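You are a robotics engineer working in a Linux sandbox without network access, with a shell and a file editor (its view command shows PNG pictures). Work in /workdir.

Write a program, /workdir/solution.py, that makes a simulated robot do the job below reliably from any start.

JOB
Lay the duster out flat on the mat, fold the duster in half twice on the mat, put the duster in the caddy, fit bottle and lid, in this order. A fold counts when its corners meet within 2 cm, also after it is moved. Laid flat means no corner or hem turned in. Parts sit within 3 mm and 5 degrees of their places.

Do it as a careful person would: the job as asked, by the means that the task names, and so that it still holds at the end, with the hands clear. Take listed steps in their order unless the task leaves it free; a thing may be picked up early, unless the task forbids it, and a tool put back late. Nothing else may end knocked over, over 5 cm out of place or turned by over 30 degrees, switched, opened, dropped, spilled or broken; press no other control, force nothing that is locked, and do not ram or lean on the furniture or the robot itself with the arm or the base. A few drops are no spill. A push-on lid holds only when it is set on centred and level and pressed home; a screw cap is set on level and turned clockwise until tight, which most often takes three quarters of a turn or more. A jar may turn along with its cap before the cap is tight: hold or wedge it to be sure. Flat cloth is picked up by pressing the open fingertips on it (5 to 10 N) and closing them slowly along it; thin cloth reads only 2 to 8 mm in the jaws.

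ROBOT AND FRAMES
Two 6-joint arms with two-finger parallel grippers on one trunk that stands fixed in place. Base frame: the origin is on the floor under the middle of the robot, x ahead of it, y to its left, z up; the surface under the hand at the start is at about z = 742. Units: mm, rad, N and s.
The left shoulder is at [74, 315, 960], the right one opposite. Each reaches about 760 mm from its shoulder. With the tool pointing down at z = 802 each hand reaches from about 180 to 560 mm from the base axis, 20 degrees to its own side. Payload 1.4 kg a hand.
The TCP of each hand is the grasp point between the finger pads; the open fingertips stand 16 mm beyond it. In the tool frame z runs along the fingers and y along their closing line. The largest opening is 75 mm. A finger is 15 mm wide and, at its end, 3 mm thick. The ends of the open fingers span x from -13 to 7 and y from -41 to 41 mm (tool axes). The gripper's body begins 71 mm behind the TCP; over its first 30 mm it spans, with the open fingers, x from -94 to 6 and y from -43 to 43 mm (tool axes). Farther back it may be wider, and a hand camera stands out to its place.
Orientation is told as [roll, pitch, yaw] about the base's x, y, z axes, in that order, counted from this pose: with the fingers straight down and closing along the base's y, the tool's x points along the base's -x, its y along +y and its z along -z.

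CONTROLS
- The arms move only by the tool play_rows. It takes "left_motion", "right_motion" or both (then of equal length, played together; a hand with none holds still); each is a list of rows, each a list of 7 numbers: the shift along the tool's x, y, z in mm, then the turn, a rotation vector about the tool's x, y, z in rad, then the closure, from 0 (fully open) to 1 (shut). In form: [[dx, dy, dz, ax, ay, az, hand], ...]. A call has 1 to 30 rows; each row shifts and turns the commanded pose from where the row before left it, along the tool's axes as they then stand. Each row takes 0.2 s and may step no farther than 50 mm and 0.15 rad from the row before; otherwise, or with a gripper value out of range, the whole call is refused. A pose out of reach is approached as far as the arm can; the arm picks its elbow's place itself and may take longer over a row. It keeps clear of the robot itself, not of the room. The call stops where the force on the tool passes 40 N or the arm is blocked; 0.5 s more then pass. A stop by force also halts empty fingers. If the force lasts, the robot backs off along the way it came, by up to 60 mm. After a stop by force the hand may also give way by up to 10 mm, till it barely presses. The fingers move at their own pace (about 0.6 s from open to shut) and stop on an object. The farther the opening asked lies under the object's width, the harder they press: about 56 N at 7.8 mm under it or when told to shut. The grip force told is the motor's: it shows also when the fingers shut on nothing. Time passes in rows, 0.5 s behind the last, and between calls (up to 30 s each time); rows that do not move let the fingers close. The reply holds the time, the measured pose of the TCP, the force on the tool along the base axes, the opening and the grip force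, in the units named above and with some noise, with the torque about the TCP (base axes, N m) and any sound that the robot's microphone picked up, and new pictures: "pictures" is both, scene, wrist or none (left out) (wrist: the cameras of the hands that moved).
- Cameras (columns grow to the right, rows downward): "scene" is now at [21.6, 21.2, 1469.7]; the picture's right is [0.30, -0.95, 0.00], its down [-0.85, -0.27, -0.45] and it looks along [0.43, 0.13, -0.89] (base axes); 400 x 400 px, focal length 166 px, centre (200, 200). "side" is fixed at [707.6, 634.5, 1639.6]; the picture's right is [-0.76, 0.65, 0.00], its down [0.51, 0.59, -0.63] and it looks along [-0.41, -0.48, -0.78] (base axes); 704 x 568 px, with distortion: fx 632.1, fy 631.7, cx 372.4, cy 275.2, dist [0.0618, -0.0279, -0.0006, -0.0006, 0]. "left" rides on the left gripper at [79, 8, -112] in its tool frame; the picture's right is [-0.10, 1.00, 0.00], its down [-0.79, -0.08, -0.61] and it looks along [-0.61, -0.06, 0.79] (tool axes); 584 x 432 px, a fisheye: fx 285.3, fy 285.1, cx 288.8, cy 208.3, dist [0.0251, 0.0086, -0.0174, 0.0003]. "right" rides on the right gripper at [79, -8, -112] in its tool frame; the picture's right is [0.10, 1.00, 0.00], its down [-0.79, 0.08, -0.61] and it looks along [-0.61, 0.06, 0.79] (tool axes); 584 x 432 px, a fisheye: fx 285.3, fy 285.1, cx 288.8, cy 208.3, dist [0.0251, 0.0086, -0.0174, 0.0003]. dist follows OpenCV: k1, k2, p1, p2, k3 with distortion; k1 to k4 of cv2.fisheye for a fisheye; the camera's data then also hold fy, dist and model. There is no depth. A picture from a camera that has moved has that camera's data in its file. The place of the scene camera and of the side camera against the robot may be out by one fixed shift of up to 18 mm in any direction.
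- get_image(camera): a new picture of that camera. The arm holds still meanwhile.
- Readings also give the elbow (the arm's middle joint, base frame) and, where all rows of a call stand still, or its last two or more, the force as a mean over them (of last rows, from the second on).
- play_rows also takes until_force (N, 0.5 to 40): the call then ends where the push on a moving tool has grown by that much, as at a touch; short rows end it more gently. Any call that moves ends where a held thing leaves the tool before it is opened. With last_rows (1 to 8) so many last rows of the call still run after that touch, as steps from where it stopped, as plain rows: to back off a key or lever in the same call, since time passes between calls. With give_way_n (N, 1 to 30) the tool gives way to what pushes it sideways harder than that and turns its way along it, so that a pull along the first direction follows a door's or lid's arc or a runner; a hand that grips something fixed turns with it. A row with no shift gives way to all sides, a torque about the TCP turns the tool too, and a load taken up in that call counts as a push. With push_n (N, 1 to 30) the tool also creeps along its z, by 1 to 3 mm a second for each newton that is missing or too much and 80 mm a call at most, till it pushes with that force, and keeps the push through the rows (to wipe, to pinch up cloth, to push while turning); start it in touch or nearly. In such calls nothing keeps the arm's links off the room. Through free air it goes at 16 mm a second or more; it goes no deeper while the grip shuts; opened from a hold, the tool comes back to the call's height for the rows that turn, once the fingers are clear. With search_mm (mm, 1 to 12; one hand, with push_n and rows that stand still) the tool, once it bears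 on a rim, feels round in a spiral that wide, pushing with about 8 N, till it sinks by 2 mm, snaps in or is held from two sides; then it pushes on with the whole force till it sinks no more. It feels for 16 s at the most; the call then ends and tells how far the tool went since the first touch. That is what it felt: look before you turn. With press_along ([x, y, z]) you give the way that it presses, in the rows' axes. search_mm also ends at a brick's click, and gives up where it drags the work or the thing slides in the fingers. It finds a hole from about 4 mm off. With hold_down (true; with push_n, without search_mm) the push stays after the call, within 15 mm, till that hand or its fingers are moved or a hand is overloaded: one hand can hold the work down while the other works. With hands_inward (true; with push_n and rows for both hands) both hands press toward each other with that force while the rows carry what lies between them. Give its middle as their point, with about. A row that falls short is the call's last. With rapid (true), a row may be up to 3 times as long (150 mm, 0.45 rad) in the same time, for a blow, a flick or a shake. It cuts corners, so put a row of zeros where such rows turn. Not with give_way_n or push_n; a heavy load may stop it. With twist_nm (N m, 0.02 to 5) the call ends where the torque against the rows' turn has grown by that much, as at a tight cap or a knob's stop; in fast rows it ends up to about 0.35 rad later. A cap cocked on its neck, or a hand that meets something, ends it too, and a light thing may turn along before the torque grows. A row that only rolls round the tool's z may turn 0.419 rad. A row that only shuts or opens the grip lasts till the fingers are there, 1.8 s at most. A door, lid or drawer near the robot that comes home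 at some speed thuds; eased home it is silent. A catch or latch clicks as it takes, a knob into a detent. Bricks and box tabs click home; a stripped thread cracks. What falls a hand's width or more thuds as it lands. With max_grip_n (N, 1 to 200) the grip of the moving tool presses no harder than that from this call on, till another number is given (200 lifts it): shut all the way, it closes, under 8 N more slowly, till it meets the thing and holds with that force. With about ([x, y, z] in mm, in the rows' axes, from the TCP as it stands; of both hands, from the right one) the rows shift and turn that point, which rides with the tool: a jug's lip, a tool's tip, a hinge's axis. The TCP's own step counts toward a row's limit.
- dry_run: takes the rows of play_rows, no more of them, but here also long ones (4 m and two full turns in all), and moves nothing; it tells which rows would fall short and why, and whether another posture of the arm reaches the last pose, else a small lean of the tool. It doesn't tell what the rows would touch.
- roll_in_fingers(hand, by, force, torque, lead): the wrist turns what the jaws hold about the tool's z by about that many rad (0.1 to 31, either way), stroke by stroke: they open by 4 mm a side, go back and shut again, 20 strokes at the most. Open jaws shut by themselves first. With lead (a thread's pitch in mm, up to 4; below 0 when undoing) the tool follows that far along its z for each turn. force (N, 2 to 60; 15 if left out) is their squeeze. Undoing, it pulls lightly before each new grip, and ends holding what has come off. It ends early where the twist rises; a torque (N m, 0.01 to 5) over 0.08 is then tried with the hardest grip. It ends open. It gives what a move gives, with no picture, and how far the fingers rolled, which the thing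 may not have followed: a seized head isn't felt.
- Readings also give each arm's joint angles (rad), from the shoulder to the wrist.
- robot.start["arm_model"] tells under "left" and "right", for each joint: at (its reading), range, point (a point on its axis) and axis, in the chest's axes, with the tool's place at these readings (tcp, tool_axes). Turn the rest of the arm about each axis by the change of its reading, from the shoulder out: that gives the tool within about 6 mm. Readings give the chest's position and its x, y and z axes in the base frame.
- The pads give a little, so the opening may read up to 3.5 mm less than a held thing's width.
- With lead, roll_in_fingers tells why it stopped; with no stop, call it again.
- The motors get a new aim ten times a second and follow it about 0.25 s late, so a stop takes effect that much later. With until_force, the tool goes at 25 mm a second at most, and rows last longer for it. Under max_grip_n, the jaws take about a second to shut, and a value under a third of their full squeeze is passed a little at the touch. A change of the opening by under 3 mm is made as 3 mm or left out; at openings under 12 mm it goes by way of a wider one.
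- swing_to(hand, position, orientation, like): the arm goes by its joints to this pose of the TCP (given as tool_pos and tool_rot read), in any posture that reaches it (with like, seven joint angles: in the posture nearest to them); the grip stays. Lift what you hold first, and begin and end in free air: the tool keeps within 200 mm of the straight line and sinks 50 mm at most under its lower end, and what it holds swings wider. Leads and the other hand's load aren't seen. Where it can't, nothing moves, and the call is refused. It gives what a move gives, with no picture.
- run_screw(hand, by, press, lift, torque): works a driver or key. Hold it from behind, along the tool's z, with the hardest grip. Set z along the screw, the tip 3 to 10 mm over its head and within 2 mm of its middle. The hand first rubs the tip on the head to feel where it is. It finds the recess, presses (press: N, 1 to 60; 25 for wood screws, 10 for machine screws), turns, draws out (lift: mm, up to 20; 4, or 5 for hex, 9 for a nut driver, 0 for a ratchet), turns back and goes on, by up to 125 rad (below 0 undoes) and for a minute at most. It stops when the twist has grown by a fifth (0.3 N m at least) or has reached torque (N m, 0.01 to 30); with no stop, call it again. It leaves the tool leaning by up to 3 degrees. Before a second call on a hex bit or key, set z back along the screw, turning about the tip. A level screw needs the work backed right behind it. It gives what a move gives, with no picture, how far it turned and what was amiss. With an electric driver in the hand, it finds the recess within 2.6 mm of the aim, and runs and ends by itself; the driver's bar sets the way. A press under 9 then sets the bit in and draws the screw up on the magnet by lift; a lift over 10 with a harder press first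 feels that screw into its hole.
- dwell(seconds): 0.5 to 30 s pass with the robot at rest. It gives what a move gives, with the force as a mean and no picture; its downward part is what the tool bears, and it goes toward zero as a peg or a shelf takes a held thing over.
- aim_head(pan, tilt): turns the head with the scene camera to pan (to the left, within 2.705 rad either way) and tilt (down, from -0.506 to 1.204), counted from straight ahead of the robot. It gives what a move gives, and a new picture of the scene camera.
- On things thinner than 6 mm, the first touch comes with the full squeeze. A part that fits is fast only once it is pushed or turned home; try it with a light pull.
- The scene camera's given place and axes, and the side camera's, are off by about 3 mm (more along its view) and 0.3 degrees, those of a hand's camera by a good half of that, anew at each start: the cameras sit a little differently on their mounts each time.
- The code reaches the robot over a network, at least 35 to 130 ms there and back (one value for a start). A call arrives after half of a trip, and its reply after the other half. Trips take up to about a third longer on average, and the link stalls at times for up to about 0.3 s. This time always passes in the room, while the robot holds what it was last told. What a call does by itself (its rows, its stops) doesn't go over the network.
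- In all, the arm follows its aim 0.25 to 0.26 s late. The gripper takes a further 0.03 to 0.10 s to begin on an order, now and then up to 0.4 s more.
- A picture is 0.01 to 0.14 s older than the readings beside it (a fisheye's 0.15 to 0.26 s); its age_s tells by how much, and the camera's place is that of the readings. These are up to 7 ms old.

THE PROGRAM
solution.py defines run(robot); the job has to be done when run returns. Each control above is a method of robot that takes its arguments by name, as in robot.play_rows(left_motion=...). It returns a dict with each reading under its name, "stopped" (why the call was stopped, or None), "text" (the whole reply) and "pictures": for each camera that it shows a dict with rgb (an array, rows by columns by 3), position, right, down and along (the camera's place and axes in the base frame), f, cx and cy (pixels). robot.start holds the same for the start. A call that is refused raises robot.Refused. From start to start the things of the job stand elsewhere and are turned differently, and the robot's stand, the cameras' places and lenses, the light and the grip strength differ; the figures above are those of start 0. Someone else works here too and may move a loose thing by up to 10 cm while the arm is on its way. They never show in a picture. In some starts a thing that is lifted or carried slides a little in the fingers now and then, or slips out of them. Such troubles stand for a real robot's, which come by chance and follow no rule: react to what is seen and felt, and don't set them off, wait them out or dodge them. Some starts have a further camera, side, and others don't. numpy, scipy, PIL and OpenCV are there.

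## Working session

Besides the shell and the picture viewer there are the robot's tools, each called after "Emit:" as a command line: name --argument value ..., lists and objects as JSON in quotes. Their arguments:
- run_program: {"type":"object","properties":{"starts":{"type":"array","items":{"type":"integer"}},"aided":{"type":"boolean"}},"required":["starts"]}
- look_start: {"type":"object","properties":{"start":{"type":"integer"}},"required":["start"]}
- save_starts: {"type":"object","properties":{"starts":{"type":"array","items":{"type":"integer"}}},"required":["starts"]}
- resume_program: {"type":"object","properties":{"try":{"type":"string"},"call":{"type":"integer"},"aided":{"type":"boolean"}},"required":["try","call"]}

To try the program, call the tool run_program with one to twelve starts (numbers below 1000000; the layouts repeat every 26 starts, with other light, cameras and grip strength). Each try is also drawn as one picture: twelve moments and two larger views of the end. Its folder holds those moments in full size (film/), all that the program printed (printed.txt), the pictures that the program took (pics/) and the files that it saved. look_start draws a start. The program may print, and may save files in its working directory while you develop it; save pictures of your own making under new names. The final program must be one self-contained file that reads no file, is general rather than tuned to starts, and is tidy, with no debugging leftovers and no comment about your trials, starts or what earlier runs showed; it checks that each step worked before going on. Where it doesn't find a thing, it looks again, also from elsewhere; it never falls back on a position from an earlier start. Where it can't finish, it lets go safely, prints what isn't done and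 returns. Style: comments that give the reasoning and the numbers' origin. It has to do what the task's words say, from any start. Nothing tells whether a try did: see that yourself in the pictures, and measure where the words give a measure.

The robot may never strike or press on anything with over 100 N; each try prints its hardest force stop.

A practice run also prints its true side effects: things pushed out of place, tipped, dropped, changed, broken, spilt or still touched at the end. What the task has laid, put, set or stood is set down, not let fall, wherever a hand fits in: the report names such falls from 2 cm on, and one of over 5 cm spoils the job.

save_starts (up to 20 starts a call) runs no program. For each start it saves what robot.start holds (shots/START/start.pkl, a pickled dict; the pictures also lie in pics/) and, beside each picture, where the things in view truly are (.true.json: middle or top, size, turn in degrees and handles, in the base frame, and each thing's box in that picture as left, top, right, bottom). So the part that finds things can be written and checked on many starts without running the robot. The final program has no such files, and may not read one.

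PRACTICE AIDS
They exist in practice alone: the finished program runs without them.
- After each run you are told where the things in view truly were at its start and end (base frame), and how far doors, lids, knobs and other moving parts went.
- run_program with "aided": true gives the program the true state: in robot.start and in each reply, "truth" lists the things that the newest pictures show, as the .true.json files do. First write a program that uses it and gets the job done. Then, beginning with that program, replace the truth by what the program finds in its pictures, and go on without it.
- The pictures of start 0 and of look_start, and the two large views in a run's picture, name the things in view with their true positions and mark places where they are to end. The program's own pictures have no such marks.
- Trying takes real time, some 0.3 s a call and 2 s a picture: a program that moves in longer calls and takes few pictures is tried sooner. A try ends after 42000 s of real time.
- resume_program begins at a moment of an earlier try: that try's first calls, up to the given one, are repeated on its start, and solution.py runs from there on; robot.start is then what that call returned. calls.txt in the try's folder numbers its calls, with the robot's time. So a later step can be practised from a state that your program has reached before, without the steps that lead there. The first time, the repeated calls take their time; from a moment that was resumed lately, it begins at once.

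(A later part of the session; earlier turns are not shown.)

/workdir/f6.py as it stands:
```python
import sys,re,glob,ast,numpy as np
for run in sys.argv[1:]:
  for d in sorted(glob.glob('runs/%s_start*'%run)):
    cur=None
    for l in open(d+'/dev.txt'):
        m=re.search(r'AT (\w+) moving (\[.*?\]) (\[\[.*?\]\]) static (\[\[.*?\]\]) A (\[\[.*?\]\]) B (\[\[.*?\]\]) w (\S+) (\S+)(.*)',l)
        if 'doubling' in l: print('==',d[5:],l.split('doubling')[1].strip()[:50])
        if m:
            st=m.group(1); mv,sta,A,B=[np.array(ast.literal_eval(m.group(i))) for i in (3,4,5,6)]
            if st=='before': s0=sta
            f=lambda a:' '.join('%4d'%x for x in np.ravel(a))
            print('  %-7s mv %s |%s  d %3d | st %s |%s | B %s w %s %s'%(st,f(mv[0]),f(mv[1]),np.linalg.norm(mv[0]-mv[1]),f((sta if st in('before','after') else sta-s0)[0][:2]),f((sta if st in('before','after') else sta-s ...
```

Emit:
run_program --starts '[86,87,88,89,90,91,92,93,94,95,96,97]' --aided true

```text
start 86: the program ran to its end; ended at 901 s after 410 calls; force stops 0; side effects: lc duster is still touched; picture: runs/052_start86/film.png
truly, at the start (base frame, mm): duster middle [508.0, 116.0, 766.0], its own corners [[512.0, 105.0, 743.0], [532.0, 33.0, 746.0], [475.0, 153.0, 775.0], [523.0, 207.0, 744.0]], 20% lying open; mat top [430.0, 50.0, 742.0], turned -90.0 degrees; caddy top [390.0, -295.0, 744.0], turned -90.0 degrees; polish bottle middle [706.0, 302.0, 792.0], turned 102.0 degrees; caddy lid middle [423.0, 431.0, 760.0], turned 166.0 degrees; caddy middle [414.0, -295.0, 767.0], turned -90.0 degrees
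truly, at the end (base frame, mm): duster middle [440.0, 19.0, 747.0], its own corners [[325.0, 155.0, 743.0], [288.0, -109.0, 745.0], [522.0, -70.0, 745.0], [586.0, 116.0, 760.0]], 79% lying open; mat top [430.0, 50.0, 742.0], turned -90.0 degrees; caddy top [387.0, -310.0, 744.0], turned -86.0 degrees; polish bottle middle [706.0, 302.0, 792.0], turned 102.0 degrees; caddy lid middle [423.0, 431.0, 760.0], turned 166.0 degrees; leaflet middle [811.0, 1.0, 873.0], turned -96.0 degrees; caddy middle [411.0, -308.0, 767.0], turned -86.0 degrees

start 87: the program ran to its end; ended at 904 s after 399 calls; force stops 0; side effects: lc duster is still touched; picture: runs/052_start87/film.png
truly, at the start (base frame, mm): duster middle [598.0, 169.0, 762.0], its own corners [[583.0, 161.0, 743.0], [610.0, 75.0, 747.0], [609.0, 235.0, 768.0], [617.0, 263.0, 743.0]], 24% lying open; mat top [530.0, 150.0, 742.0], turned -90.0 degrees; caddy top [490.0, -195.0, 744.0], turned -90.0 degrees; polish bottle middle [708.0, 423.0, 792.0], turned 168.0 degrees; caddy lid middle [445.0, 467.0, 761.0], turned -143.0 degrees; caddy middle [514.0, -195.0, 767.0], turned -90.0 degrees
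truly, at the end (base frame, mm): duster middle [466.0, 68.0, 755.0], its own corners [[627.0, 99.0, 751.0], [611.0, 119.0, 757.0], [333.0, 149.0, 744.0], [337.0, 146.0, 743.0]], 41% lying open; mat top [530.0, 150.0, 742.0], turned -90.0 degrees; caddy top [490.0, -199.0, 744.0], turned -91.0 degrees; polish bottle middle [708.0, 423.0, 792.0], turned 168.0 degrees; caddy lid middle [445.0, 467.0, 761.0], turned -143.0 degrees; caddy middle [514.0, -200.0, 767.0], turned -91.0 degrees; leaflet middle [864.0, 133.0, 873.0], turned -90.0 degrees

start 88: the program ran to its end; ended at 901 s after 423 calls; force stops 0; side effects: none; picture: runs/052_start88/film.png
truly, at the start (base frame, mm): duster middle [447.0, 104.0, 764.0], its own corners [[449.0, 103.0, 744.0], [510.0, 50.0, 743.0], [449.0, 167.0, 769.0], [445.0, 226.0, 743.0]], 20% lying open; mat top [480.0, 100.0, 742.0], turned -90.0 degrees; caddy top [440.0, -245.0, 744.0], turned -90.0 degrees; polish bottle middle [564.0, 494.0, 792.0], turned -88.0 degrees; caddy lid middle [418.0, 580.0, 760.0], turned -96.0 degrees; caddy middle [464.0, -245.0, 767.0], turned -90.0 degrees
truly, at the end (base frame, mm): duster middle [399.0, 70.0, 744.0], its own corners [[527.0, 228.0, 744.0], [545.0, -61.0, 743.0], [295.0, -84.0, 743.0], [310.0, 196.0, 764.0]], 82% lying open; mat top [480.0, 100.0, 742.0], turned -90.0 degrees; caddy top [440.0, -245.0, 744.0], turned -90.0 degrees; polish bottle middle [564.0, 494.0, 792.0], turned -88.0 degrees; caddy lid middle [418.0, 580.0, 760.0], turned -96.0 degrees; caddy middle [464.0, -245.0, 767.0], turned -90.0 degrees
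while handling the duster: the duster is no longer where it was

start 89: the program ran to its end; ended at 903 s after 414 calls; force stops 0; side effects: none; picture: runs/052_start89/film.png
truly, at the start (base frame, mm): duster middle [580.0, 109.0, 765.0], its own corners [[586.0, 107.0, 743.0], [646.0, 44.0, 743.0], [573.0, 174.0, 753.0], [574.0, 213.0, 744.0]], 23% lying open; mat top [530.0, 100.0, 742.0], turned -90.0 degrees; caddy top [490.0, -245.0, 744.0], turned -90.0 degrees; polish bottle middle [754.0, 393.0, 792.0], turned 179.0 degrees; caddy lid middle [491.0, 443.0, 760.0], turned -14.0 degrees; caddy middle [514.0, -245.0, 767.0], turned -90.0 degrees
truly, at the end (base frame, mm): duster middle [572.0, 29.0, 753.0], its own corners [[621.0, 147.0, 766.0], [634.0, -25.0, 743.0], [536.0, -53.0, 743.0], [611.0, -62.0, 758.0]], 31% lying open; mat top [530.0, 100.0, 742.0], turned -90.0 degrees; caddy top [490.0, -245.0, 744.0], turned -90.0 degrees; polish bottle middle [754.0, 393.0, 792.0], turned 179.0 degrees; caddy lid middle [491.0, 443.0, 760.0], turned -14.0 degrees; caddy middle [514.0, -245.0, 767.0], turned -90.0 degrees; leaflet middle [866.0, 124.0, 873.0], turned -89.0 degrees

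start 90: the program ran to its end; ended at 902 s after 414 calls; force stops 0; side effects: lc duster is still touched; picture: runs/052_start90/film.png
truly, at the start (base frame, mm): duster middle [474.0, 141.0, 763.0], its own corners [[491.0, 145.0, 743.0], [497.0, 56.0, 753.0], [500.0, 198.0, 761.0], [501.0, 248.0, 743.0]], 24% lying open; mat top [480.0, 150.0, 742.0], turned -90.0 degrees; caddy top [440.0, -195.0, 744.0], turned -90.0 degrees; polish bottle middle [736.0, 417.0, 792.0], turned -101.0 degrees; caddy lid middle [421.0, 558.0, 760.0], turned -118.0 degrees; caddy middle [464.0, -195.0, 767.0], turned -90.0 degrees
truly, at the end (base frame, mm): duster middle [391.0, 73.0, 750.0], its own corners [[336.0, 224.0, 752.0], [351.0, 1.0, 762.0], [540.0, -53.0, 746.0], [339.0, 4.0, 748.0]], 40% lying open; mat top [480.0, 150.0, 742.0], turned -90.0 degrees; caddy top [440.0, -195.0, 744.0], turned -90.0 degrees; polish bottle middle [736.0, 417.0, 792.0], turned -101.0 degrees; caddy lid middle [421.0, 558.0, 760.0], turned -118.0 degrees; caddy middle [464.0, -195.0, 767.0], turned -90.0 degrees
while handling the duster: row 1 (row 1: the arm would meet the other arm; short by 27.0 mm and 0.035 rad)

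start 91: the program ran to its end; ended at 758 s after 374 calls; force stops 0; side effects: none; picture: runs/052_start91/film.png
truly, at the start (base frame, mm): duster middle [489.0, -54.0, 765.0], its own corners [[495.0, -64.0, 743.0], [535.0, -142.0, 750.0], [484.0, -1.0, 782.0], [506.0, 38.0, 743.0]], 24% lying open; mat top [480.0, 0.0, 742.0], turned -90.0 degrees; caddy top [440.0, -345.0, 744.0], turned -90.0 degrees; polish bottle middle [612.0, 278.0, 792.0], turned 95.0 degrees; caddy lid middle [407.0, 299.0, 761.0], turned -157.0 degrees; caddy middle [464.0, -345.0, 767.0], turned -90.0 degrees
truly, at the end (base frame, mm): duster middle [441.0, -332.0, 752.0], its own corners [[375.0, -270.0, 747.0], [379.0, -262.0, 745.0], [382.0, -258.0, 756.0], [375.0, -260.0, 748.0]], 24% lying open; mat top [480.0, 0.0, 742.0], turned -90.0 degrees; caddy top [439.0, -345.0, 744.0], turned -90.0 degrees; polish bottle middle [566.0, -345.0, 796.0], turned 3.0 degrees; caddy lid middle [440.0, -344.0, 807.0], turned -180.0 degrees; caddy middle [463.0, -345.0, 767.0], turned -90.0 degrees
The job is done.

start 92: the program ran to its end; ended at 666 s after 337 calls; force stops 0; side effects: none; picture: runs/052_start92/film.png
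truly, at the start (base frame, mm): duster middle [471.0, 20.0, 762.0], its own corners [[479.0, 15.0, 743.0], [521.0, -73.0, 743.0], [438.0, 68.0, 762.0], [466.0, 119.0, 743.0]], 21% lying open; mat top [430.0, 0.0, 742.0], turned -90.0 degrees; caddy top [390.0, -345.0, 744.0], turned -90.0 degrees; polish bottle middle [546.0, 336.0, 792.0], turned 2.0 degrees; caddy lid middle [388.0, 395.0, 760.0], turned -14.0 degrees; caddy middle [414.0, -345.0, 767.0], turned -90.0 degrees
truly, at the end (base frame, mm): duster middle [384.0, -333.0, 749.0], its own corners [[317.0, -257.0, 745.0], [316.0, -263.0, 749.0], [316.0, -262.0, 751.0], [323.0, -255.0, 745.0]], 26% lying open; mat top [430.0, 0.0, 742.0], turned -90.0 degrees; caddy top [390.0, -345.0, 744.0], turned -90.0 degrees; polish bottle middle [516.0, -345.0, 796.0], turned 3.0 degrees; caddy lid middle [390.0, -344.0, 807.0], turned -90.0 degrees; caddy middle [414.0, -345.0, 767.0], turned -90.0 degrees
The job is done.

start 93: the program ran to its end; ended at 901 s after 421 calls; force stops 0; side effects: lc duster is still touched; picture: runs/052_start93/film.png
truly, at the start (base frame, mm): duster middle [457.0, 90.0, 766.0], its own corners [[454.0, 79.0, 745.0], [504.0, 23.0, 743.0], [455.0, 166.0, 773.0], [432.0, 176.0, 743.0]], 23% lying open; mat top [480.0, 100.0, 742.0], turned -90.0 degrees; caddy top [440.0, -245.0, 744.0], turned -90.0 degrees; polish bottle middle [472.0, 334.0, 792.0], turned -104.0 degrees; caddy lid middle [461.0, 491.0, 760.0], turned 84.0 degrees; caddy middle [464.0, -245.0, 767.0], turned -90.0 degrees
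truly, at the end (base frame, mm): duster middle [415.0, 63.0, 749.0], its own corners [[286.0, 182.0, 764.0], [480.0, 152.0, 760.0], [579.0, -42.0, 752.0], [309.0, -67.0, 743.0]], 61% lying open; mat top [480.0, 100.0, 742.0], turned -90.0 degrees; polish bottle middle [472.0, 334.0, 792.0], turned -104.0 degrees; caddy lid middle [461.0, 491.0, 760.0], turned 84.0 degrees; caddy middle [464.0, -245.0, 767.0], turned -90.0 degrees

start 94: the program ran to its end; ended at 902 s after 413 calls; force stops 0; side effects: lc duster is still touched; picture: runs/052_start94/film.png
truly, at the start (base frame, mm): duster middle [473.0, 5.0, 765.0], its own corners [[478.0, -7.0, 743.0], [527.0, -65.0, 743.0], [468.0, 70.0, 769.0], [521.0, 111.0, 743.0]], 19% lying open; mat top [480.0, 0.0, 742.0], turned -90.0 degrees; caddy top [440.0, -345.0, 744.0], turned -90.0 degrees; polish bottle middle [635.0, 290.0, 792.0], turned 38.0 degrees; caddy lid middle [473.0, 372.0, 760.0], turned 98.0 degrees; caddy middle [464.0, -345.0, 767.0], turned -90.0 degrees
truly, at the end (base frame, mm): duster middle [421.0, 65.0, 760.0], its own corners [[576.0, 109.0, 764.0], [577.0, 100.0, 761.0], [297.0, 146.0, 743.0], [296.0, 148.0, 752.0]], 38% lying open; mat top [480.0, 0.0, 742.0], turned -90.0 degrees; caddy top [440.0, -345.0, 744.0], turned -90.0 degrees; polish bottle middle [635.0, 290.0, 792.0], turned 38.0 degrees; caddy lid middle [473.0, 372.0, 760.0], turned 98.0 degrees; leaflet middle [863.0, -56.0, 873.0], turned -84.0 degrees; caddy middle [464.0, -345.0, 767.0], turned -90.0 degrees

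start 95: the program ran to its end; ended at 779 s after 400 calls; force stops 0; side effects: none; picture: runs/052_start95/film.png
truly, at the start (base frame, mm): duster middle [434.0, 84.0, 768.0], its own corners [[439.0, 86.0, 745.0], [483.0, 11.0, 743.0], [402.0, 122.0, 774.0], [444.0, 184.0, 745.0]], 18% lying open; mat top [480.0, 100.0, 742.0], turned -90.0 degrees; caddy top [440.0, -245.0, 744.0], turned -90.0 degrees; polish bottle middle [624.0, 383.0, 792.0], turned 105.0 degrees; caddy lid middle [438.0, 506.0, 760.0], turned -176.0 degrees; caddy middle [464.0, -245.0, 767.0], turned -90.0 degrees
truly, at the end (base frame, mm): duster middle [440.0, -235.0, 750.0], its own corners [[384.0, -155.0, 754.0], [371.0, -160.0, 748.0], [377.0, -157.0, 745.0], [390.0, -163.0, 745.0]], 25% lying open; mat top [480.0, 100.0, 742.0], turned -90.0 degrees; caddy top [439.0, -244.0, 744.0], turned -90.0 degrees; polish bottle middle [565.0, -244.0, 796.0], turned 22.0 degrees; caddy lid middle [439.0, -244.0, 807.0], turned 90.0 degrees; caddy middle [464.0, -244.0, 767.0], turned -90.0 degrees
The job is done.

start 96: the program ran to its end; ended at 902 s after 463 calls; force stops 0; side effects: none; picture: runs/052_start96/film.png
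truly, at the start (base frame, mm): duster middle [535.0, -40.0, 763.0], its own corners [[529.0, -44.0, 743.0], [564.0, -137.0, 743.0], [505.0, -8.0, 769.0], [555.0, 39.0, 743.0]], 23% lying open; mat top [480.0, 0.0, 742.0], turned -90.0 degrees; caddy top [440.0, -345.0, 744.0], turned -90.0 degrees; polish bottle middle [536.0, 274.0, 792.0], turned -32.0 degrees; caddy lid middle [487.0, 455.0, 760.0], turned -69.0 degrees; caddy middle [464.0, -345.0, 767.0], turned -90.0 degrees
truly, at the end (base frame, mm): duster middle [448.0, -335.0, 752.0], its own corners [[361.0, -293.0, 749.0], [368.0, -306.0, 760.0], [421.0, -265.0, 785.0], [383.0, -268.0, 745.0]], 28% lying open; mat top [480.0, 0.0, 742.0], turned -90.0 degrees; caddy top [440.0, -345.0, 744.0], turned -90.0 degrees; polish bottle middle [536.0, 274.0, 792.0], turned -32.0 degrees; caddy lid middle [487.0, 455.0, 760.0], turned -69.0 degrees; caddy middle [464.0, -345.0, 767.0], turned -90.0 degrees
while handling the duster: row 1 (row 1: the arm would meet the robot's body; short by 23.0 mm and 0.07 rad)
while backing off: row 1 (row 1: the arm would meet the robot's body; short by 30.0 mm and 0.017 rad)
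while backing off: row 1 (row 1: the arm would meet the robot's body; short by 30.0 mm and 0.017 rad)
while backing off: row 1 (row 1: the arm would meet the robot's body; short by 30.0 mm and 0.017 rad)
while backing off: row 1 (row 1: the arm would meet the robot's body; short by 30.0 mm and 0.017 rad)

start 97: the program ran to its end; ended at 904 s after 430 calls; force stops 0; side effects: none; picture: runs/052_start97/film.png
truly, at the start (base frame, mm): duster middle [392.0, -75.0, 768.0], its own corners [[390.0, -62.0, 749.0], [429.0, -136.0, 743.0], [384.0, -26.0, 785.0], [393.0, 32.0, 743.0]], 17% lying open; mat top [380.0, -50.0, 742.0], turned -90.0 degrees; caddy top [340.0, -395.0, 744.0], turned -90.0 degrees; polish bottle middle [385.0, 191.0, 792.0], turned -104.0 degrees; caddy lid middle [412.0, 375.0, 760.0], turned 144.0 degrees; caddy middle [364.0, -395.0, 767.0], turned -90.0 degrees; leaflet middle [751.0, -157.0, 873.0], turned -94.0 degrees
truly, at the end (base frame, mm): duster middle [438.0, -54.0, 744.0], its own corners [[565.0, 107.0, 743.0], [582.0, -167.0, 743.0], [308.0, -216.0, 745.0], [278.0, 75.0, 743.0]], 97% lying open; mat top [380.0, -50.0, 742.0], turned -90.0 degrees; caddy top [340.0, -396.0, 744.0], turned -90.0 degrees; polish bottle middle [385.0, 191.0, 792.0], turned -104.0 degrees; caddy lid middle [412.0, 375.0, 760.0], turned 144.0 degrees; leaflet middle [751.0, -157.0, 873.0], turned -94.0 degrees; caddy middle [364.0, -396.0, 767.0], turned -90.0 degrees
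```

```bash
cd /workdir; python3 sm.py 052 | cut -c1-700
```

```text
86 .20 dL+.60 L+.88 i.91 xi.93 i.96 i.99 i1.00 F[149x300]11/41@363 F[149x147]41@420 .26 dL-.43 dL+.35 dL+.53 dL-.63 L-.69 L+.79
87 .24 dL+dL-.41 dL-.41 dL-.43 dL+.53 L-.63 dL+.40 dL+.47 L-.77 i.82 i.95 i.94 i.99 i.98 F[147x302]5/18@894
88 .20 dL+.55 dL+.41 dL+dL-.86 i.92 i.97 i.98 i.97 xi.98 !.83 i.93 i.93 i.94 i.96 i.97 i.98 L+.92 i.94 i.92 i.93 L-.81
89 .23 dL+.30 dL+.44 L-.79 i.81 i.86 i.88 i.92 L+.97 i.99 i1.00 F[146x296]14/15@526 F[148x148]20@592 CF[218x141]124@660 .16 dL-.43 dL+.31
90 .24 dL+.55 L-.84 i.92 i!.97 i.99 i1.00 F[146x300]3/22@346 F[150x147]23@406 CF[145x154]21@467 .18 dL+.37 dL-.48 dL+.42 dL+.44
91 .24 dL+.43 L-.76 i.88 i.86 i.86 i.89 L-.96 i.99 i1.00 F[148x300]10/30@456 F[151x149]22@517 CF[138x152]17@585
92 .21 dL+dL-.93 i.98 i1.00 i.99 i1.00 i1.00 F[150x298]5/6@366 F[148x149]7@426 CF[149x152]12@492
93 .23 dL+.51 L+.43 dL-.58 L-.61 L+.83 i.95 i.97 i.99 F[141x295]4/15@475 F[150x146]25@538 CF[146x152]27@601 .26 dL+.30 dL+.36 L-.61
94 .19 dL+.61 dL-.67 L+.67 dL-.38 L+.64 L-.72 i.80 i.83 i.81 i.85 L-.77 i.80 i.83 i.89 L+.92 i.96 i.98 i1.00 F[146x301]2/9@886
95 .18 dL+.55 L-.93 i.96 i.99 i1.00 F[147x290]7/31@308 F[151x147]26@373 CF[142x150]21@439
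96 .23 dL+dL-.97 i.99 i1.00 i1.00 F[149x298]4/10@314 F[149x148]9@374 CF[150x153]32@438 .24 dL+.54 L-.94 i.94 i!!!!!.94 i.97 i.98 F[141x298]3/5@776 F[149x145]18@836
97 .17 dL+.29 dL+.45 L-.72 L+.91 i.98 i1.00 F[148x301]4/4@406 F[148x146]16@473 CF[150x150]22@544 .28 dL+.62 L-.86 i.93 i.96 i.97 i.97
```

```bash
cd /workdir; python3 f6.py 052 | cut -c1-260; python3 f2.py 052 | cut -c1-220
```

```text
== 052_start86 right cost 2.10 lean (0.9, 0, 0.55) origin [586.4 
  before  mv    0    1    3 |  11    1    2  d  11 | st  288    3 | 300   42 | B   35  -41   65 w 63.60 
  lifted  mv   12  -14   27 |  19   -5   20  d  13 | st   -1    0 |   0    0 | B   34  -38   68 w 63.60 [[3, -3, 21]]
  astride mv   12  -15   28 |  19   -6   21  d  13 | st   -1    0 |   0    0 | B   36   38   34 w 63.60 
  loose   mv   17  -14   29 |  21   -2   15  d  18 | st   -1    0 |  -1    0 | B   46   35   20 w 14.40 
  slid    mv   22  -19   40 |  23   -9   29  d  14 | st   -1    0 |  -1    0 | B   32    8   34 w 14.40 
  shut    mv   28  -20   38 |  30   -9   28  d  15 | st    1   -1 |  -1   -1 | B   33   10   33 w 2.40 
  top     mv  158    2  138 | 157    3  122  d  16 | st   -3   -2 |  -3   -1 | B  156   21  114 w 2.40 
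  laid    mv  274    8   37 | 265    8   24  d  15 | st   -2   -1 |  -9   -7 | B  261   25   18 w 2.40 
  after   mv  293   11   21 | 274    7   16  d  20 | st  286    0 | 292   39 | B  291  -37  158 w 0.00 
== 052_start87 right cost 2.78 lean (0.75, 0.15, 0.7) origin [633
  before  mv   -1    5    1 |   9    0   15  d  17 | st  295    5 | 300    3 | B   39  -38   67 w 64.00 
== 052_start89 right cost 2.41 lean (0.9, 0, 0.7) origin [621.9 1
  before  mv   -3   10   10 |   2    0    1  d  14 | st  287   -3 | 299    7 | B   40  -33   64 w 63.80 
  lifted  mv    9   -7   29 |   7   -4   18  d  11 | st    0    0 |   0    0 | B   36  -35   64 w 63.80 [[5, -2, 27]]
  astride mv    9   -7   29 |   7   -3   17  d  12 | st    0    0 |   0    0 | B   35   38   40 w 63.80 
  loose   mv   33  -24   25 |  12   -2   12  d  33 | st    0    0 |   0    0 | B   49   36   24 w 14.40 
  slid    mv   31  -24   37 |  20  -16   29  d  15 | st    0    0 |   0    0 | B   35    9   39 w 14.20 
  shut    mv   34  -22   36 |  24  -16   29  d  13 | st   -1    0 |  -1    0 | B   35    9   39 w 2.40 
  top     mv  157   -5  131 | 151   -7  121  d  11 | st   -2    0 |  -1   -1 | B  153   21  113 w 2.40 
  laid    mv  285    6   31 | 279    3   25  d   9 | st   -1    1 |  -1   -1 | B  271   32   18 w 2.40 
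  after   mv  302    9    2 | 290    4    6  d  13 | st  286   -3 | 298    6 | B  193   49  228 w 0.00 
== 052_start90 right cost 2.28 lean (0.75, 0.15, 0.4) origin [579
  before  mv   -2    6    1 |   1    3    2  d   4 | st  279   17 | 295    1 | B   38  -43   65 w 63.80 
  lifted  mv    3    1   21 |   6    0   20  d   3 | st    0    0 |   0    0 | B   36  -39   65 w 63.80 [[5, -1, 24]]
  astride mv    3    1   22 |   6   -1   21  d   3 | st    0    0 |   0    0 | B   41   39   31 w 63.80 
  loose   mv    8   -4   21 |  10   -5   20  d   2 | st    0    0 |   0    0 | B   48   37   25 w 13.90 
  slid    mv   19  -17   36 |  22  -20   33  d   5 | st    0    0 |   0    0 | B   36    7   33 w 13.90 
  shut    mv   26  -21   35 |  30  -23   32  d   5 | st   -1    1 |  -1    1 | B   36    6   33 w 2.50 
  top     mv  157   -6  126 | 161   -8  124  d   4 | st   -1    1 |  -1    1 | B  157   20  113 w 2.50 
  laid    mv  268   -2   31 | 271   -3   26  d   5 | st   -1    0 |  -1    1 | B  261   24   19 w 2.50 
  after   mv  288    0    6 | 292    4    5  d   5 | st  278   18 | 295    2 | B  187   40  200 w 0.00 
== 052_start91 right cost 4.07 lean (0.9, 0.15, 0.7) origin [612.
  before  mv   -4   31    1 |   6    5   13  d  30 | st  295    9 | 300    1 | B   39  -36   66 w 64.40 
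  lifted  mv    1   21   18 |  13    0   23  d  24 | st    0    0 |   0    0 | B   36  -36   67 w 64.40 [[10, 4, 22]]
  astride mv    1   22   18 |  13    0   23  d  25 | st    0    0 |   0    0 | B   42   43   31 w 64.40 
  loose   mv   30    1   35 |  28  -11   18  d  20 | st    0    0 |   0    0 | B   47   40   32 w 13.90 
  slid    mv   35  -23   38 |  48  -36   41  d  18 | st   -2    1 |  -4   -1 | B   41   12   34 w 13.90 
  shut    mv   32  -22   45 |  36  -36   50  d  15 | st  -13   -2 | -20  -10 | B   34   12   40 w 2.60 
  top     mv  158    1  130 | 165   -2  144  d  15 | st  -16   -4 | -25  -13 | B  158   30  111 w 2.60 
  laid    mv  257  -10   34 | 270  -11   39  d  13 | st  -16   -4 | -25  -13 | B  243   16   18 w 2.60 
  after   mv  268  -12   11 | 280   -7   17  d  14 | st  279    4 | 277   -2 | B  139    6  196 w 0.00 
== 052_start92 right cost 2.04 lean (0.9, 0, 0.55) origin [586.5 
  before  mv   -2    4    1 |   2    4    3  d   4 | st  296    8 | 299    2 | B   43  -31   60 w 63.60 
  lifted  mv   10   -6   26 |  14   -4   27  d   4 | st    0    0 |  -1    0 | B   40  -33   58 w 63.60 [[7, 1, 23]]
  astride mv   11   -7   27 |  15   -6   28  d   4 | st    0    0 |  -1    0 | B   43   41   32 w 63.60 
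  loose   mv   22  -15   25 |  30  -15   27  d   8 | st    0    0 |  -1    0 | B   51   40   22 w 14.40 
  slid    mv   22  -17   39 |  25  -15   39  d   3 | st    0    0 |  -1    0 | B   36   11   35 w 14.40 
  shut    mv   30  -19   37 |  32  -18   38  d   2 | st   -4   -2 |  -4   -1 | B   36   11   36 w 2.40 
  top     mv  158    5  135 | 159    6  135  d   1 | st   -8   -4 | -10   -3 | B  157   29  114 w 2.40 
  laid    mv  273    4   39 | 274    5   38  d   1 | st   -8   -4 | -10   -3 | B  262   29   19 w 2.40 
  after   mv  287    1    7 | 290    5    5  d   5 | st  288    4 | 289   -1 | B  191   44  199 w 0.00 
== 052_start93 right cost 2.41 lean (0.9, 0, 0.55) origin [591.7 
  before  mv   -2   10    1 |   2    9    1  d   4 | st  284   -3 | 296    5 | B   35  -39   66 w 63.90 
  lifted  mv    6    0   32 |   7    7   28  d   8 | st   -1    1 |  -3    1 | B   36  -36   67 w 63.90 [[8, -1, 33]]
  astride mv    7    1   32 |   7    9   27  d   9 | st   -1    1 |  -3    1 | B   41   38   42 w 63.90 
  loose   mv   31  -11   39 |  16   19   25  d  36 | st   -1    1 |  -3    1 | B   55   37   30 w 13.60 
  slid    mv   19  -14   46 |  21    1   34  d  19 | st   -1    1 |  -3    1 | B   39   10   45 w 13.60 
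  shut    mv   23  -18   48 |  24   -1   35  d  21 | st   -1    1 |  -3    1 | B   38   10   46 w 2.40 
  top     mv  152    3  129 | 147    8  108  d  22 | st   -4    2 |  -6    0 | B  158   27  109 w 2.40 
  laid    mv  270    9   37 | 253    9   21  d  23 | st   -4    3 |  -5   -1 | B  259   30   18 w 2.40 
  after   mv  296   10    9 | 271   10   12  d  25 | st  281   -1 | 291    4 | B  298  -32  157 w 0.00 
== 052_start94 right cost 2.37 lean (0.9, 0, 0.55) origin [590.5 
  before  mv    3    4    5 |   5    3    5  d   2 | st  296    3 | 297    1 | B   44  -43   63 w 64.20 
  lifted  mv   11    1   18 |  14   -8   22  d  10 | st    0    0 |   0    0 | B   40  -40   64 w 64.20 [[6, 1, 16]]
== 052_start95 right cost 2.11 lean (0.9, 0.15, 0.55) origin [580
  before  mv    0    4    1 |   1    5    8  d   7 | st  293    0 | 297   31 | B   41  -34   63 w 63.80 
  lifted  mv    2   -1   15 |  10   -8   21  d  12 | st   -2   -1 |  -1   -2 | B   35  -35   66 w 63.80 [[4, -1, 17]]
  astride mv    4   -3   18 |  11  -11   23  d  11 | st   -2   -1 |  -1   -2 | B   38   39   29 w 63.80 
  loose   mv    6   -9   18 |  16  -16   20  d  12 | st   -2   -1 |  -1   -2 | B   46   35   18 w 13.90 
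  slid    mv   11  -18   33 |  27  -26   35  d  18 | st   -2   -1 |  -2   -2 | B   34    9   29 w 13.90 
  shut    mv   16  -22   33 |  26  -25   36  d  10 | st   -6   -2 |  -6   -5 | B   34    7   29 w 2.60 
  top     mv  152   -6  128 | 155   -4  132  d   5 | st   -6   -2 |  -6   -5 | B  152   24  111 w 2.60 
  laid    mv  272   -9   33 | 276   -5   34  d   5 | st   -6   -2 |  -6   -5 | B  260   21   17 w 2.60 
  after   mv  291    4   11 | 303   10    1  d  16 | st  291    6 | 295   28 | B  190   43  215 w 0.00 
== 052_start96 right cost 2.56 lean (0.75, 0.15, 0.55) origin [58
  before  mv   -1    5    1 |   3    2    1  d   5 | st  290    6 | 298    1 | B   43  -41   64 w 64.10 
  lifted  mv    4   -2   22 |   9    0   24  d   5 | st    0    0 |   0    1 | B   37  -39   65 w 64.10 [[6, 0, 24]]
  astride mv    5   -2   23 |  10    0   25  d   5 | st    0    0 |   0    1 | B   37   40   40 w 64.10 
  loose   mv   13   -9   23 |  19   -8   25  d   6 | st    0    0 |   0    1 | B   48   38   26 w 14.20 
  slid    mv   24  -18   38 |  27  -18   37  d   3 | st    0    0 |   0    1 | B   39   10   29 w 14.20 
  shut    mv   36  -21   32 |  38  -21   32  d   2 | st    0    0 |  -1    0 | B   44   10   23 w 2.50 
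  top     mv  155    1  130 | 157    1  130  d   2 | st    0    0 |  -3    0 | B  156   22  106 w 2.50 
  laid    mv  275    3   38 | 275    3   36  d   2 | st    0    0 |  -3    0 | B  261   24   18 w 2.50 
  after   mv  294    6    9 | 297    6    6  d   4 | st  290    6 | 295    1 | B  146   36  165 w 0.00 
== 052_start96 right cost 3.22 lean (0.9, 0.15, 0.55) origin [593
  before  mv    0    6    1 |   4    4    1  d   4 | st  296    3 | 297    3 | B   56  -61   65 w 64.10 
  lifted  mv    5    6   20 |  21   -9   27  d  23 | st    0    0 |   0    0 | B   54  -58   68 w 64.10 [[9, 3, 21]]
  astride mv    5    6   20 |  21   -9   27  d  23 | st    0    0 |   0    0 | B   47   41   29 w 64.10 
  loose   mv   15   -1   22 |  32  -19   26  d  25 | st    0    0 |   0    0 | B   53   41   24 w 14.00 
  slid    mv   24  -15   32 |  35  -21   38  d  13 | st    0    0 |   0    0 | B   44   13   27 w 14.00 
  shut    mv   31  -20   32 |  36  -25   41  d  11 | st   -6   -2 |  -6   -3 | B   42   13   29 w 2.50 
  top     mv  152   -6  127 | 157   -3  136  d  10 | st   -5   -2 |  -6   -3 | B  156   22  107 w 2.50 
  laid    mv  269   -5   35 | 275    3   40  d  11 | st   -5   -2 |  -6   -3 | B  258   22   17 w 2.50 
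  after   mv  292   -2   13 | 304    9   11  d  16 | st  292    0 | 291    0 | B  224   51  183 w 0.00 
== 052_start97 right cost 2.24 lean (0.9, 0, 0.55) origin [593.9 
  before  mv    2    4    2 |   2    4    6  d   4 | st  294    4 | 297    2 | B   41  -42   63 w 63.70 
  lifted  mv    7    3   21 |  18  -10   23  d  17 | st    0    0 |   0    0 | B   36  -38   66 w 63.70 [[9, 2, 24]]
  astride mv    8    1   23 |  18  -11   24  d  15 | st    0    0 |   0    0 | B   48   45   30 w 63.70 
  loose   mv   12   -1   19 |  25  -15   22  d  19 | st    0    0 |   0    0 | B   55   41   23 w 14.50 
  slid    mv   31  -20   28 |  34  -23   36  d   9 | st    0    0 |   0    0 | B   45   13   27 w 11.50 
  shut    mv   36  -21   29 |  39  -25   37  d   9 | st   -5   -3 |  -6   -2 | B   44   13   29 w 2.80 
  top     mv  157   -2  126 | 160    3  134  d   9 | st   -8   -3 | -10   -3 | B  157   25  104 w 2.80 
  laid    mv  259   -4   36 | 263    4   40  d   9 | st   -8   -3 | -10   -3 | B  246   20   16 w 3.00 
  after   mv  275   -3   10 | 287    8    9  d  16 | st  286    1 | 287   -1 | B  122   16  179 w 0.00 
86 flat [-293   8   0] [-295   0   0] | hang [-22   2   0] [ -3  12  -2] L290/280 | laid [-41   9  -8] [  0   9   2] | rel [-39  10  -6] [  0  11   1] L288/292
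87 flat [-289   0  -3] [-286  -4   4] | hang [ -4  -5   7] [-20 -10   3] L286/290 | laid [ -3  -4   1] [ -4  -9  14] | rel [ -2  -4   1] [ -4  -9  14] L290/295
89 flat [-296   8  -1] [-295   1   6] | hang [-18   6  -2] [ -2   6   2] L288/288 | laid [-12  12   1] [  9   4   9] | rel [-10  11   1] [  9   5   9] L291/297
90 flat [-287  -5 -17] [-287   3  -1] | hang [-29 -18   4] [ -6  -8  -3] L294/285 | laid [-18 -17  -1] [ -2  -3   1] | rel [-15 -15   1] [ -1  -2   1] L292/280
91 flat [-295   1   4] [-293   6   6] | hang [-12  -4  -1] [-21  -4   3] L294/294 | laid [ -9  -5   3] [-24 -10  13] | rel [ -7  -5   4] [-24 -10  12] L293/299
92 flat [-293  -4   0] [-295   0   1] | hang [-15   0   5] [ -9  -4   0] L291/295 | laid [ -5  -2   0] [  0  -4   2] | rel [ -5  -2   0] [  0  -4   2] L296/297
93 flat [-286   2 -10] [-294   1  -1] | hang [-34  11   2] [-27   7 -16] L283/286 | laid [ -8  11   3] [  2   2   0] | rel [ -7  11   6] [  1   3   0] L285/293
94 flat [-294   4   8] [-293   2  -6] | hang [-10   0  -2] [ -1   1  -3] L291/289 | laid [ -2  -1   8] [ -1  -2   0] | rel [ -1  -1   9] [ -1  -1   0] L292/292
95 flat [-293   4  -2] [-295   0   1] | hang [-47 -12 -16] [-15  -3  -1] L293/287 | laid [-28   2   0] [  1  -1   7] | rel [-30   1   0] [  1   0   7] L291/298
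96 flat [-295   3   0] [-293   8  -3] | hang [-65 -13  15] [ -1  -3   1] L291/277 | laid [ -7 -10   4] [ -2  -3   0] | rel [ -4  -7   4] [ -2  -3   0] L295/290
96 flat [-294  12   1] [-286   9  -6] | hang [-60  10  11] [-27   1  -2] L286/290 | laid [  0   2   2] [ -2  -4   0] | rel [  0   1   2] [ -2  -4   0] L291/297
97 flat [-286  13   0] [-294  -1   4] | hang [  0   6   5] [ -3   0   2] L290/297 | laid [  2   2   2] [  0   0   4] | rel [  2   2   2] [  0   0   4] L292/294
```

```bash
cd /workdir; cat f2.py; cat pv.py; for s in 86 90 95 91; do echo == $s; grep -E "SKEW|drape |plan |laid left|draped|PINCH" runs/052_start$s/dev.txt | grep -A8 SKEW | head -8 | cut -c1-260; done
```

```text
import sys,glob,re,numpy as np
for d in sorted(glob.glob(f'runs/{sys.argv[1]}_start*')):
    L=open(d+'/dev.txt').read().split('\n'); last=None;flat=None;pin=[];st={}
    for l in L:
        m=re.search(r'\] view \d+ (\S+).*(\[\[.*\]\])',l)
        if m: last=np.array(eval(m[2]),float); lab=m[1]; st[lab.split('_')[0]]=last
        if 'flat?' in l: fc=last
        if '] drape' in l: way=np.array([float(x) for x in re.search(r'way \[(.*?)\]',l)[1].split()])/100; tw=float(re.search(r'twist (\S+)',l)[1])
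        if 'FOLD' in l and float(re.search(r'size \[\s*\S+\s+(\S+?)\s*\]',l)[1])>250:
            ax=np.array([-way[1],way[0]]); o=np.argsort(last[:,:2]@ax); pairs=[o[:2],o[2:]]
            # the half that lay nearer the robot comes on top or below?
            rot=np.array([[np.cos(-tw),-np.sin(-tw)],[np.sin(-tw),np.cos(-tw)]]); w0=rot@way; a0=rot@ax
            out=[]
            for name,C,w,a in (('flat',fc,w0,a0),('hang',st['draped'],w0,a0),('laid',st['laid'],way,ax),('rel',last,way,ax)):
                s=name
                for p in pairs:
                    bot,top=p[np.argsort(fc[p,:2]@w0)][::-1]   # the leading half goes under
                    e=C[top]-C[bot]; s+=' [%3d %3d %3d]'%(e[:2]@w,e[:2]@a,e[2])
                top=[p[np.argmin(fc[p,:2]@w0)] for p in pairs]; bot=[p[np.argmax(fc[p,:2]@w0)] for p in pairs]
                if name in('hang','rel'): s+=' L%d/%d'%(np.linalg.norm(C[top[0]]-C[top[1]]),np.linalg.norm(C[bot[0]]-C[bot[1]]))
                out.append(s)
            print(d[-2:],' | '.join(out))
import sys,glob,re
from ld import *
# pv.py run cols s,s regex : views whose label matches, cropped about the duster
run,cols,starts,pat=sys.argv[1],int(sys.argv[2]),sys.argv[3].split(','),sys.argv[4]
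after=sys.argv[5] if len(sys.argv)>5 else None; N=int(sys.argv[6]) if len(sys.argv)>6 else 99; SZ=int(sys.argv[7]) if len(sys.argv)>7 else 300
ims=[];labs=[]
for s in starts:
    s,_,occ=s.partition(':'); occ=int(occ or 0); on=after is None; n=0
    for l in open(f'runs/{run}_start{s}/dev.txt'):
        if not on and re.search(after,l): on=occ==0; occ-=1
        m=re.search(r'\] view (\d+) (\S+) (\w*)',l)
        if not(on and m and re.search(pat,m[2]+' '+m[3])) or n>=N: continue
        n+=1; i=int(m[1]); v=load(run,s,i); uv=v.project(v.C)
        c=v.project(np.array(v.truth['duster']['centre'])+v.off)[0]
        H=int(v.focal[0]*175/norm(np.array(v.truth['duster']['centre'])+v.off-v.p)); H=min(H,200)
        if 'side' not in v.label and 'scene' not in v.label: c=np.clip(c,(H,H),(584-H,432-H))
        k=SZ/2/H; im=cv2.resize(cv2.getRectSubPix(v.rgb[:,:,::-1].copy(),(2*H,2*H),tuple(map(float,c))),None,fx=k,fy=k,interpolation=cv2.INTER_CUBIC); uv=(uv-c+H)*k
        im=cv2.resize(im,(SZ,SZ))
        for j,p in enumerate(uv): cv2.putText(im,str(j),tuple(int(np.clip(x,-99,999))+d for x,d in zip(p,(-4,4))),0,.4,(0,0,255),1)
        ims.append(im); labs.append(f'{s} {i} {v.label} {getattr(v,"hand","")}')
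    while len(ims)%cols and N<99: ims.append(np.zeros((SZ,SZ,3),np.uint8)); labs.append('')
mont(ims,cols,'v/a.png',1.0,labs)
== 86
[150 318s] SKEW shear -5.21 shifts -21.09 8.74 lead 0.97 pitch -0.00 -0.10
[150 318s] plan 4.12 [('left', array([482.46457286, 167.74262794, 742.        ]), -2.24, -0.0), ('right', array([438.21752186, -79.9292211 , 742.5990005 ]), -1.54, -0.1)]
[157 334s] PINCH left Spot [486.1 188.4 744. ] q 0.00 angle 0.00 own 1 145.54 bite 44.00 draw 0.00 cost 0.00 yaw -128 pitch -0.00 shift [0.2 1.  0. ] err [-1.2  0.8  2.1] F [-2.9  0.1  7.8]
[157 334s] PINCH right Spot [ 435.3 -100.4  744. ] q 0.00 angle 0.00 own 3 146.94 bite 44.00 draw 0.00 cost 0.16 yaw -88 pitch -0.10 shift [-0. -0.  0.] err [-3.1  0.5  1.3] F [1.8 0.8 9. ]
[159 338s] drape [430.  50.] twist 1.58 way [-17.1 -98.5] run 240 width 252.59 cost 1.97
[161 341s] view 33 draped_side   [[487, 191, 772], [509, 184, 772], [448, -100, 772], [447, -87, 774]] 0.12
[165 353s] view 34 laid left 0 [0. 0. 0. 0. 0. 0.] [[289, 104, 751], [305, 143, 743], [589, 104, 746], [580, 106, 744]] 0.49
[213 441s] PINCH left Corner [404.9 -25.  747.5] q 0.56 angle 2.06 own 0 171.13 bite 42 draw 21.00 cost 0.60 yaw -26 pitch -0.00 shift [-0.5  0.7  0. ] err [-0.6  0.7  4.6] F [-5.8  4.1  9.6]
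== 90
[141 306s] SKEW shear -4.31 shifts -21.09 4.39 lead 4.04 pitch -0.00 -0.10
[141 306s] plan 3.94 [('left', array([431.86515089, 241.23338028, 742.        ]), -2.02, -0.0), ('right', array([443.86985521, -14.20244446, 742.5990005 ]), -1.42, -0.1)]
[148 319s] PINCH left Spot [430.9 262.2 744. ] q 0.00 angle 0.00 own 3 142.42 bite 44.00 draw 0.00 cost 0.00 yaw -115 pitch -0.00 shift [-0.  0.  0.] err [-0.9  1.4  3.1] F [ 1.7 -0.3  9.6]
[148 319s] PINCH right Spot [445.1 -33.7 744. ] q 0.00 angle 0.00 own 0 143.00 bite 44.00 draw 0.00 cost 0.16 yaw -81 pitch -0.10 shift [-0.1  2.   0. ] err [-2.2 -1.   2.3] F [-2.3 -1.   7.5]
[150 323s] drape [431.  50.] twist 1.35 way [-17.2 -98.5] run 240 width 253.72 cost 1.89
[152 326s] view 29 draped_side   [[444, -23, 773], [450, -14, 770], [435, 280, 785], [406, 260, 781]] 0.12
[156 337s] view 30 laid left 0 [0. 0. 0. 0. 0. 0.] [[571, 105, 743], [568, 108, 744], [277, 146, 743], [291, 125, 744]] 0.49
[243 483s] PINCH right Spot [ 453.2 -181.4  744. ] q 0.00 angle 0.00 own 3 91.22 bite 44 draw 0.00 cost 0.00 yaw 16 pitch 0.00 shift [0. 0. 0.] err [-0.8 -1.3  4. ] F [-3.  -0.8  8.9]
== 95
[121 262s] SKEW shear 1.69 shifts -10.89 4.39 lead 4.94 pitch -0.00 -0.00
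[121 262s] plan 4.10 [('left', array([429.72341011, 197.82921374, 742.        ]), -1.82, -0.0), ('right', array([431.04336739, -62.74556821, 742.        ]), -1.47, -0.0)]
[128 281s] PINCH left Spot [429.6 215.8 744. ] q 0.00 angle 0.00 own 3 145.74 bite 44.00 draw 0.00 cost 0.00 yaw -104 pitch -0.00 shift [-0.  2.  0.] err [-0.2 -0.4  1.7] F [ 1.6 -1.6  9.6]
[128 281s] PINCH right Spot [431.1 -78.9 744. ] q 0.00 angle 0.00 own 1 146.76 bite 44.00 draw 0.00 cost 0.00 yaw -83 pitch -0.00 shift [-0.  1.  0.] err [-2.9  1.6  5.2] F [ 1.  -0.4  9. ]
[130 284s] drape [430.  50.] twist 1.40 way [-16.4 -98.6] run 240 width 261.58 cost 1.59
[132 287s] view 26 draped_side   [[429, -69, 766], [444, -65, 765], [443, 228, 779], [396, 215, 795]] 0.12
[136 298s] view 27 laid left 0 [0. 0. 0. 0. 0. 0.] [[585, 111, 743], [583, 110, 750], [296, 154, 743], [289, 126, 743]] 0.49
== 91
[184 403s] SKEW shear -2.39 shifts -10.89 -6.58 lead 6.34 pitch -0.00 -0.00
[184 403s] plan 6.31 [('left', array([441.73264992, 105.0743569 , 742.        ]), -1.79, -0.0), ('right', array([ 450.59409767, -153.31352158,  742.        ]), -1.69, -0.0)]
[192 428s] PINCH left Spot [441.1 123.1 744. ] q 0.00 angle 0.00 own 0 146.41 bite 44.00 draw 0.00 cost 0.00 yaw -102 pitch -0.00 shift [ 0. -1.  0.] err [-3.   1.3  0.8] F [-0.8 -0.5  7.3]
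[192 428s] PINCH right Spot [ 451.2 -170.1  744. ] q 0.00 angle 0.00 own 3 144.30 bite 44.00 draw 0.00 cost 0.00 yaw -96 pitch -0.00 shift [ 0.1 -2.   0. ] err [-0.7  1.3  2. ] F [-2.  -0.6  8.7]
[194 432s] drape [445.  50.] twist 1.23 way [-29.9 -95.4] run 160 width 259.54 cost 1.81
[196 435s] view 36 draped_side   [[465, 129, 771], [453, 124, 772], [450, -170, 768], [471, -165, 771]] 0.12
[200 445s] view 37 laid left 0 [0. 0. 0. 0. 0. 0.] [[337, 175, 746], [339, 164, 743], [618, 56, 743], [615, 83, 756]] 0.49
```

```bash
cd /workdir; python3 pv.py 052 6 86,90,95,91 '.' 'SKEW' 8 300 ; python3 - <<'EOF'
import cv2
print(cv2.imread('/workdir/v/a.png').shape)
EOF
python3 pv.py 052 5 86,90,95,91 'draped|laid|look_at left|fold_twice' 'SKEW' 5 300
```

```text
(2400, 1800, 3)
```

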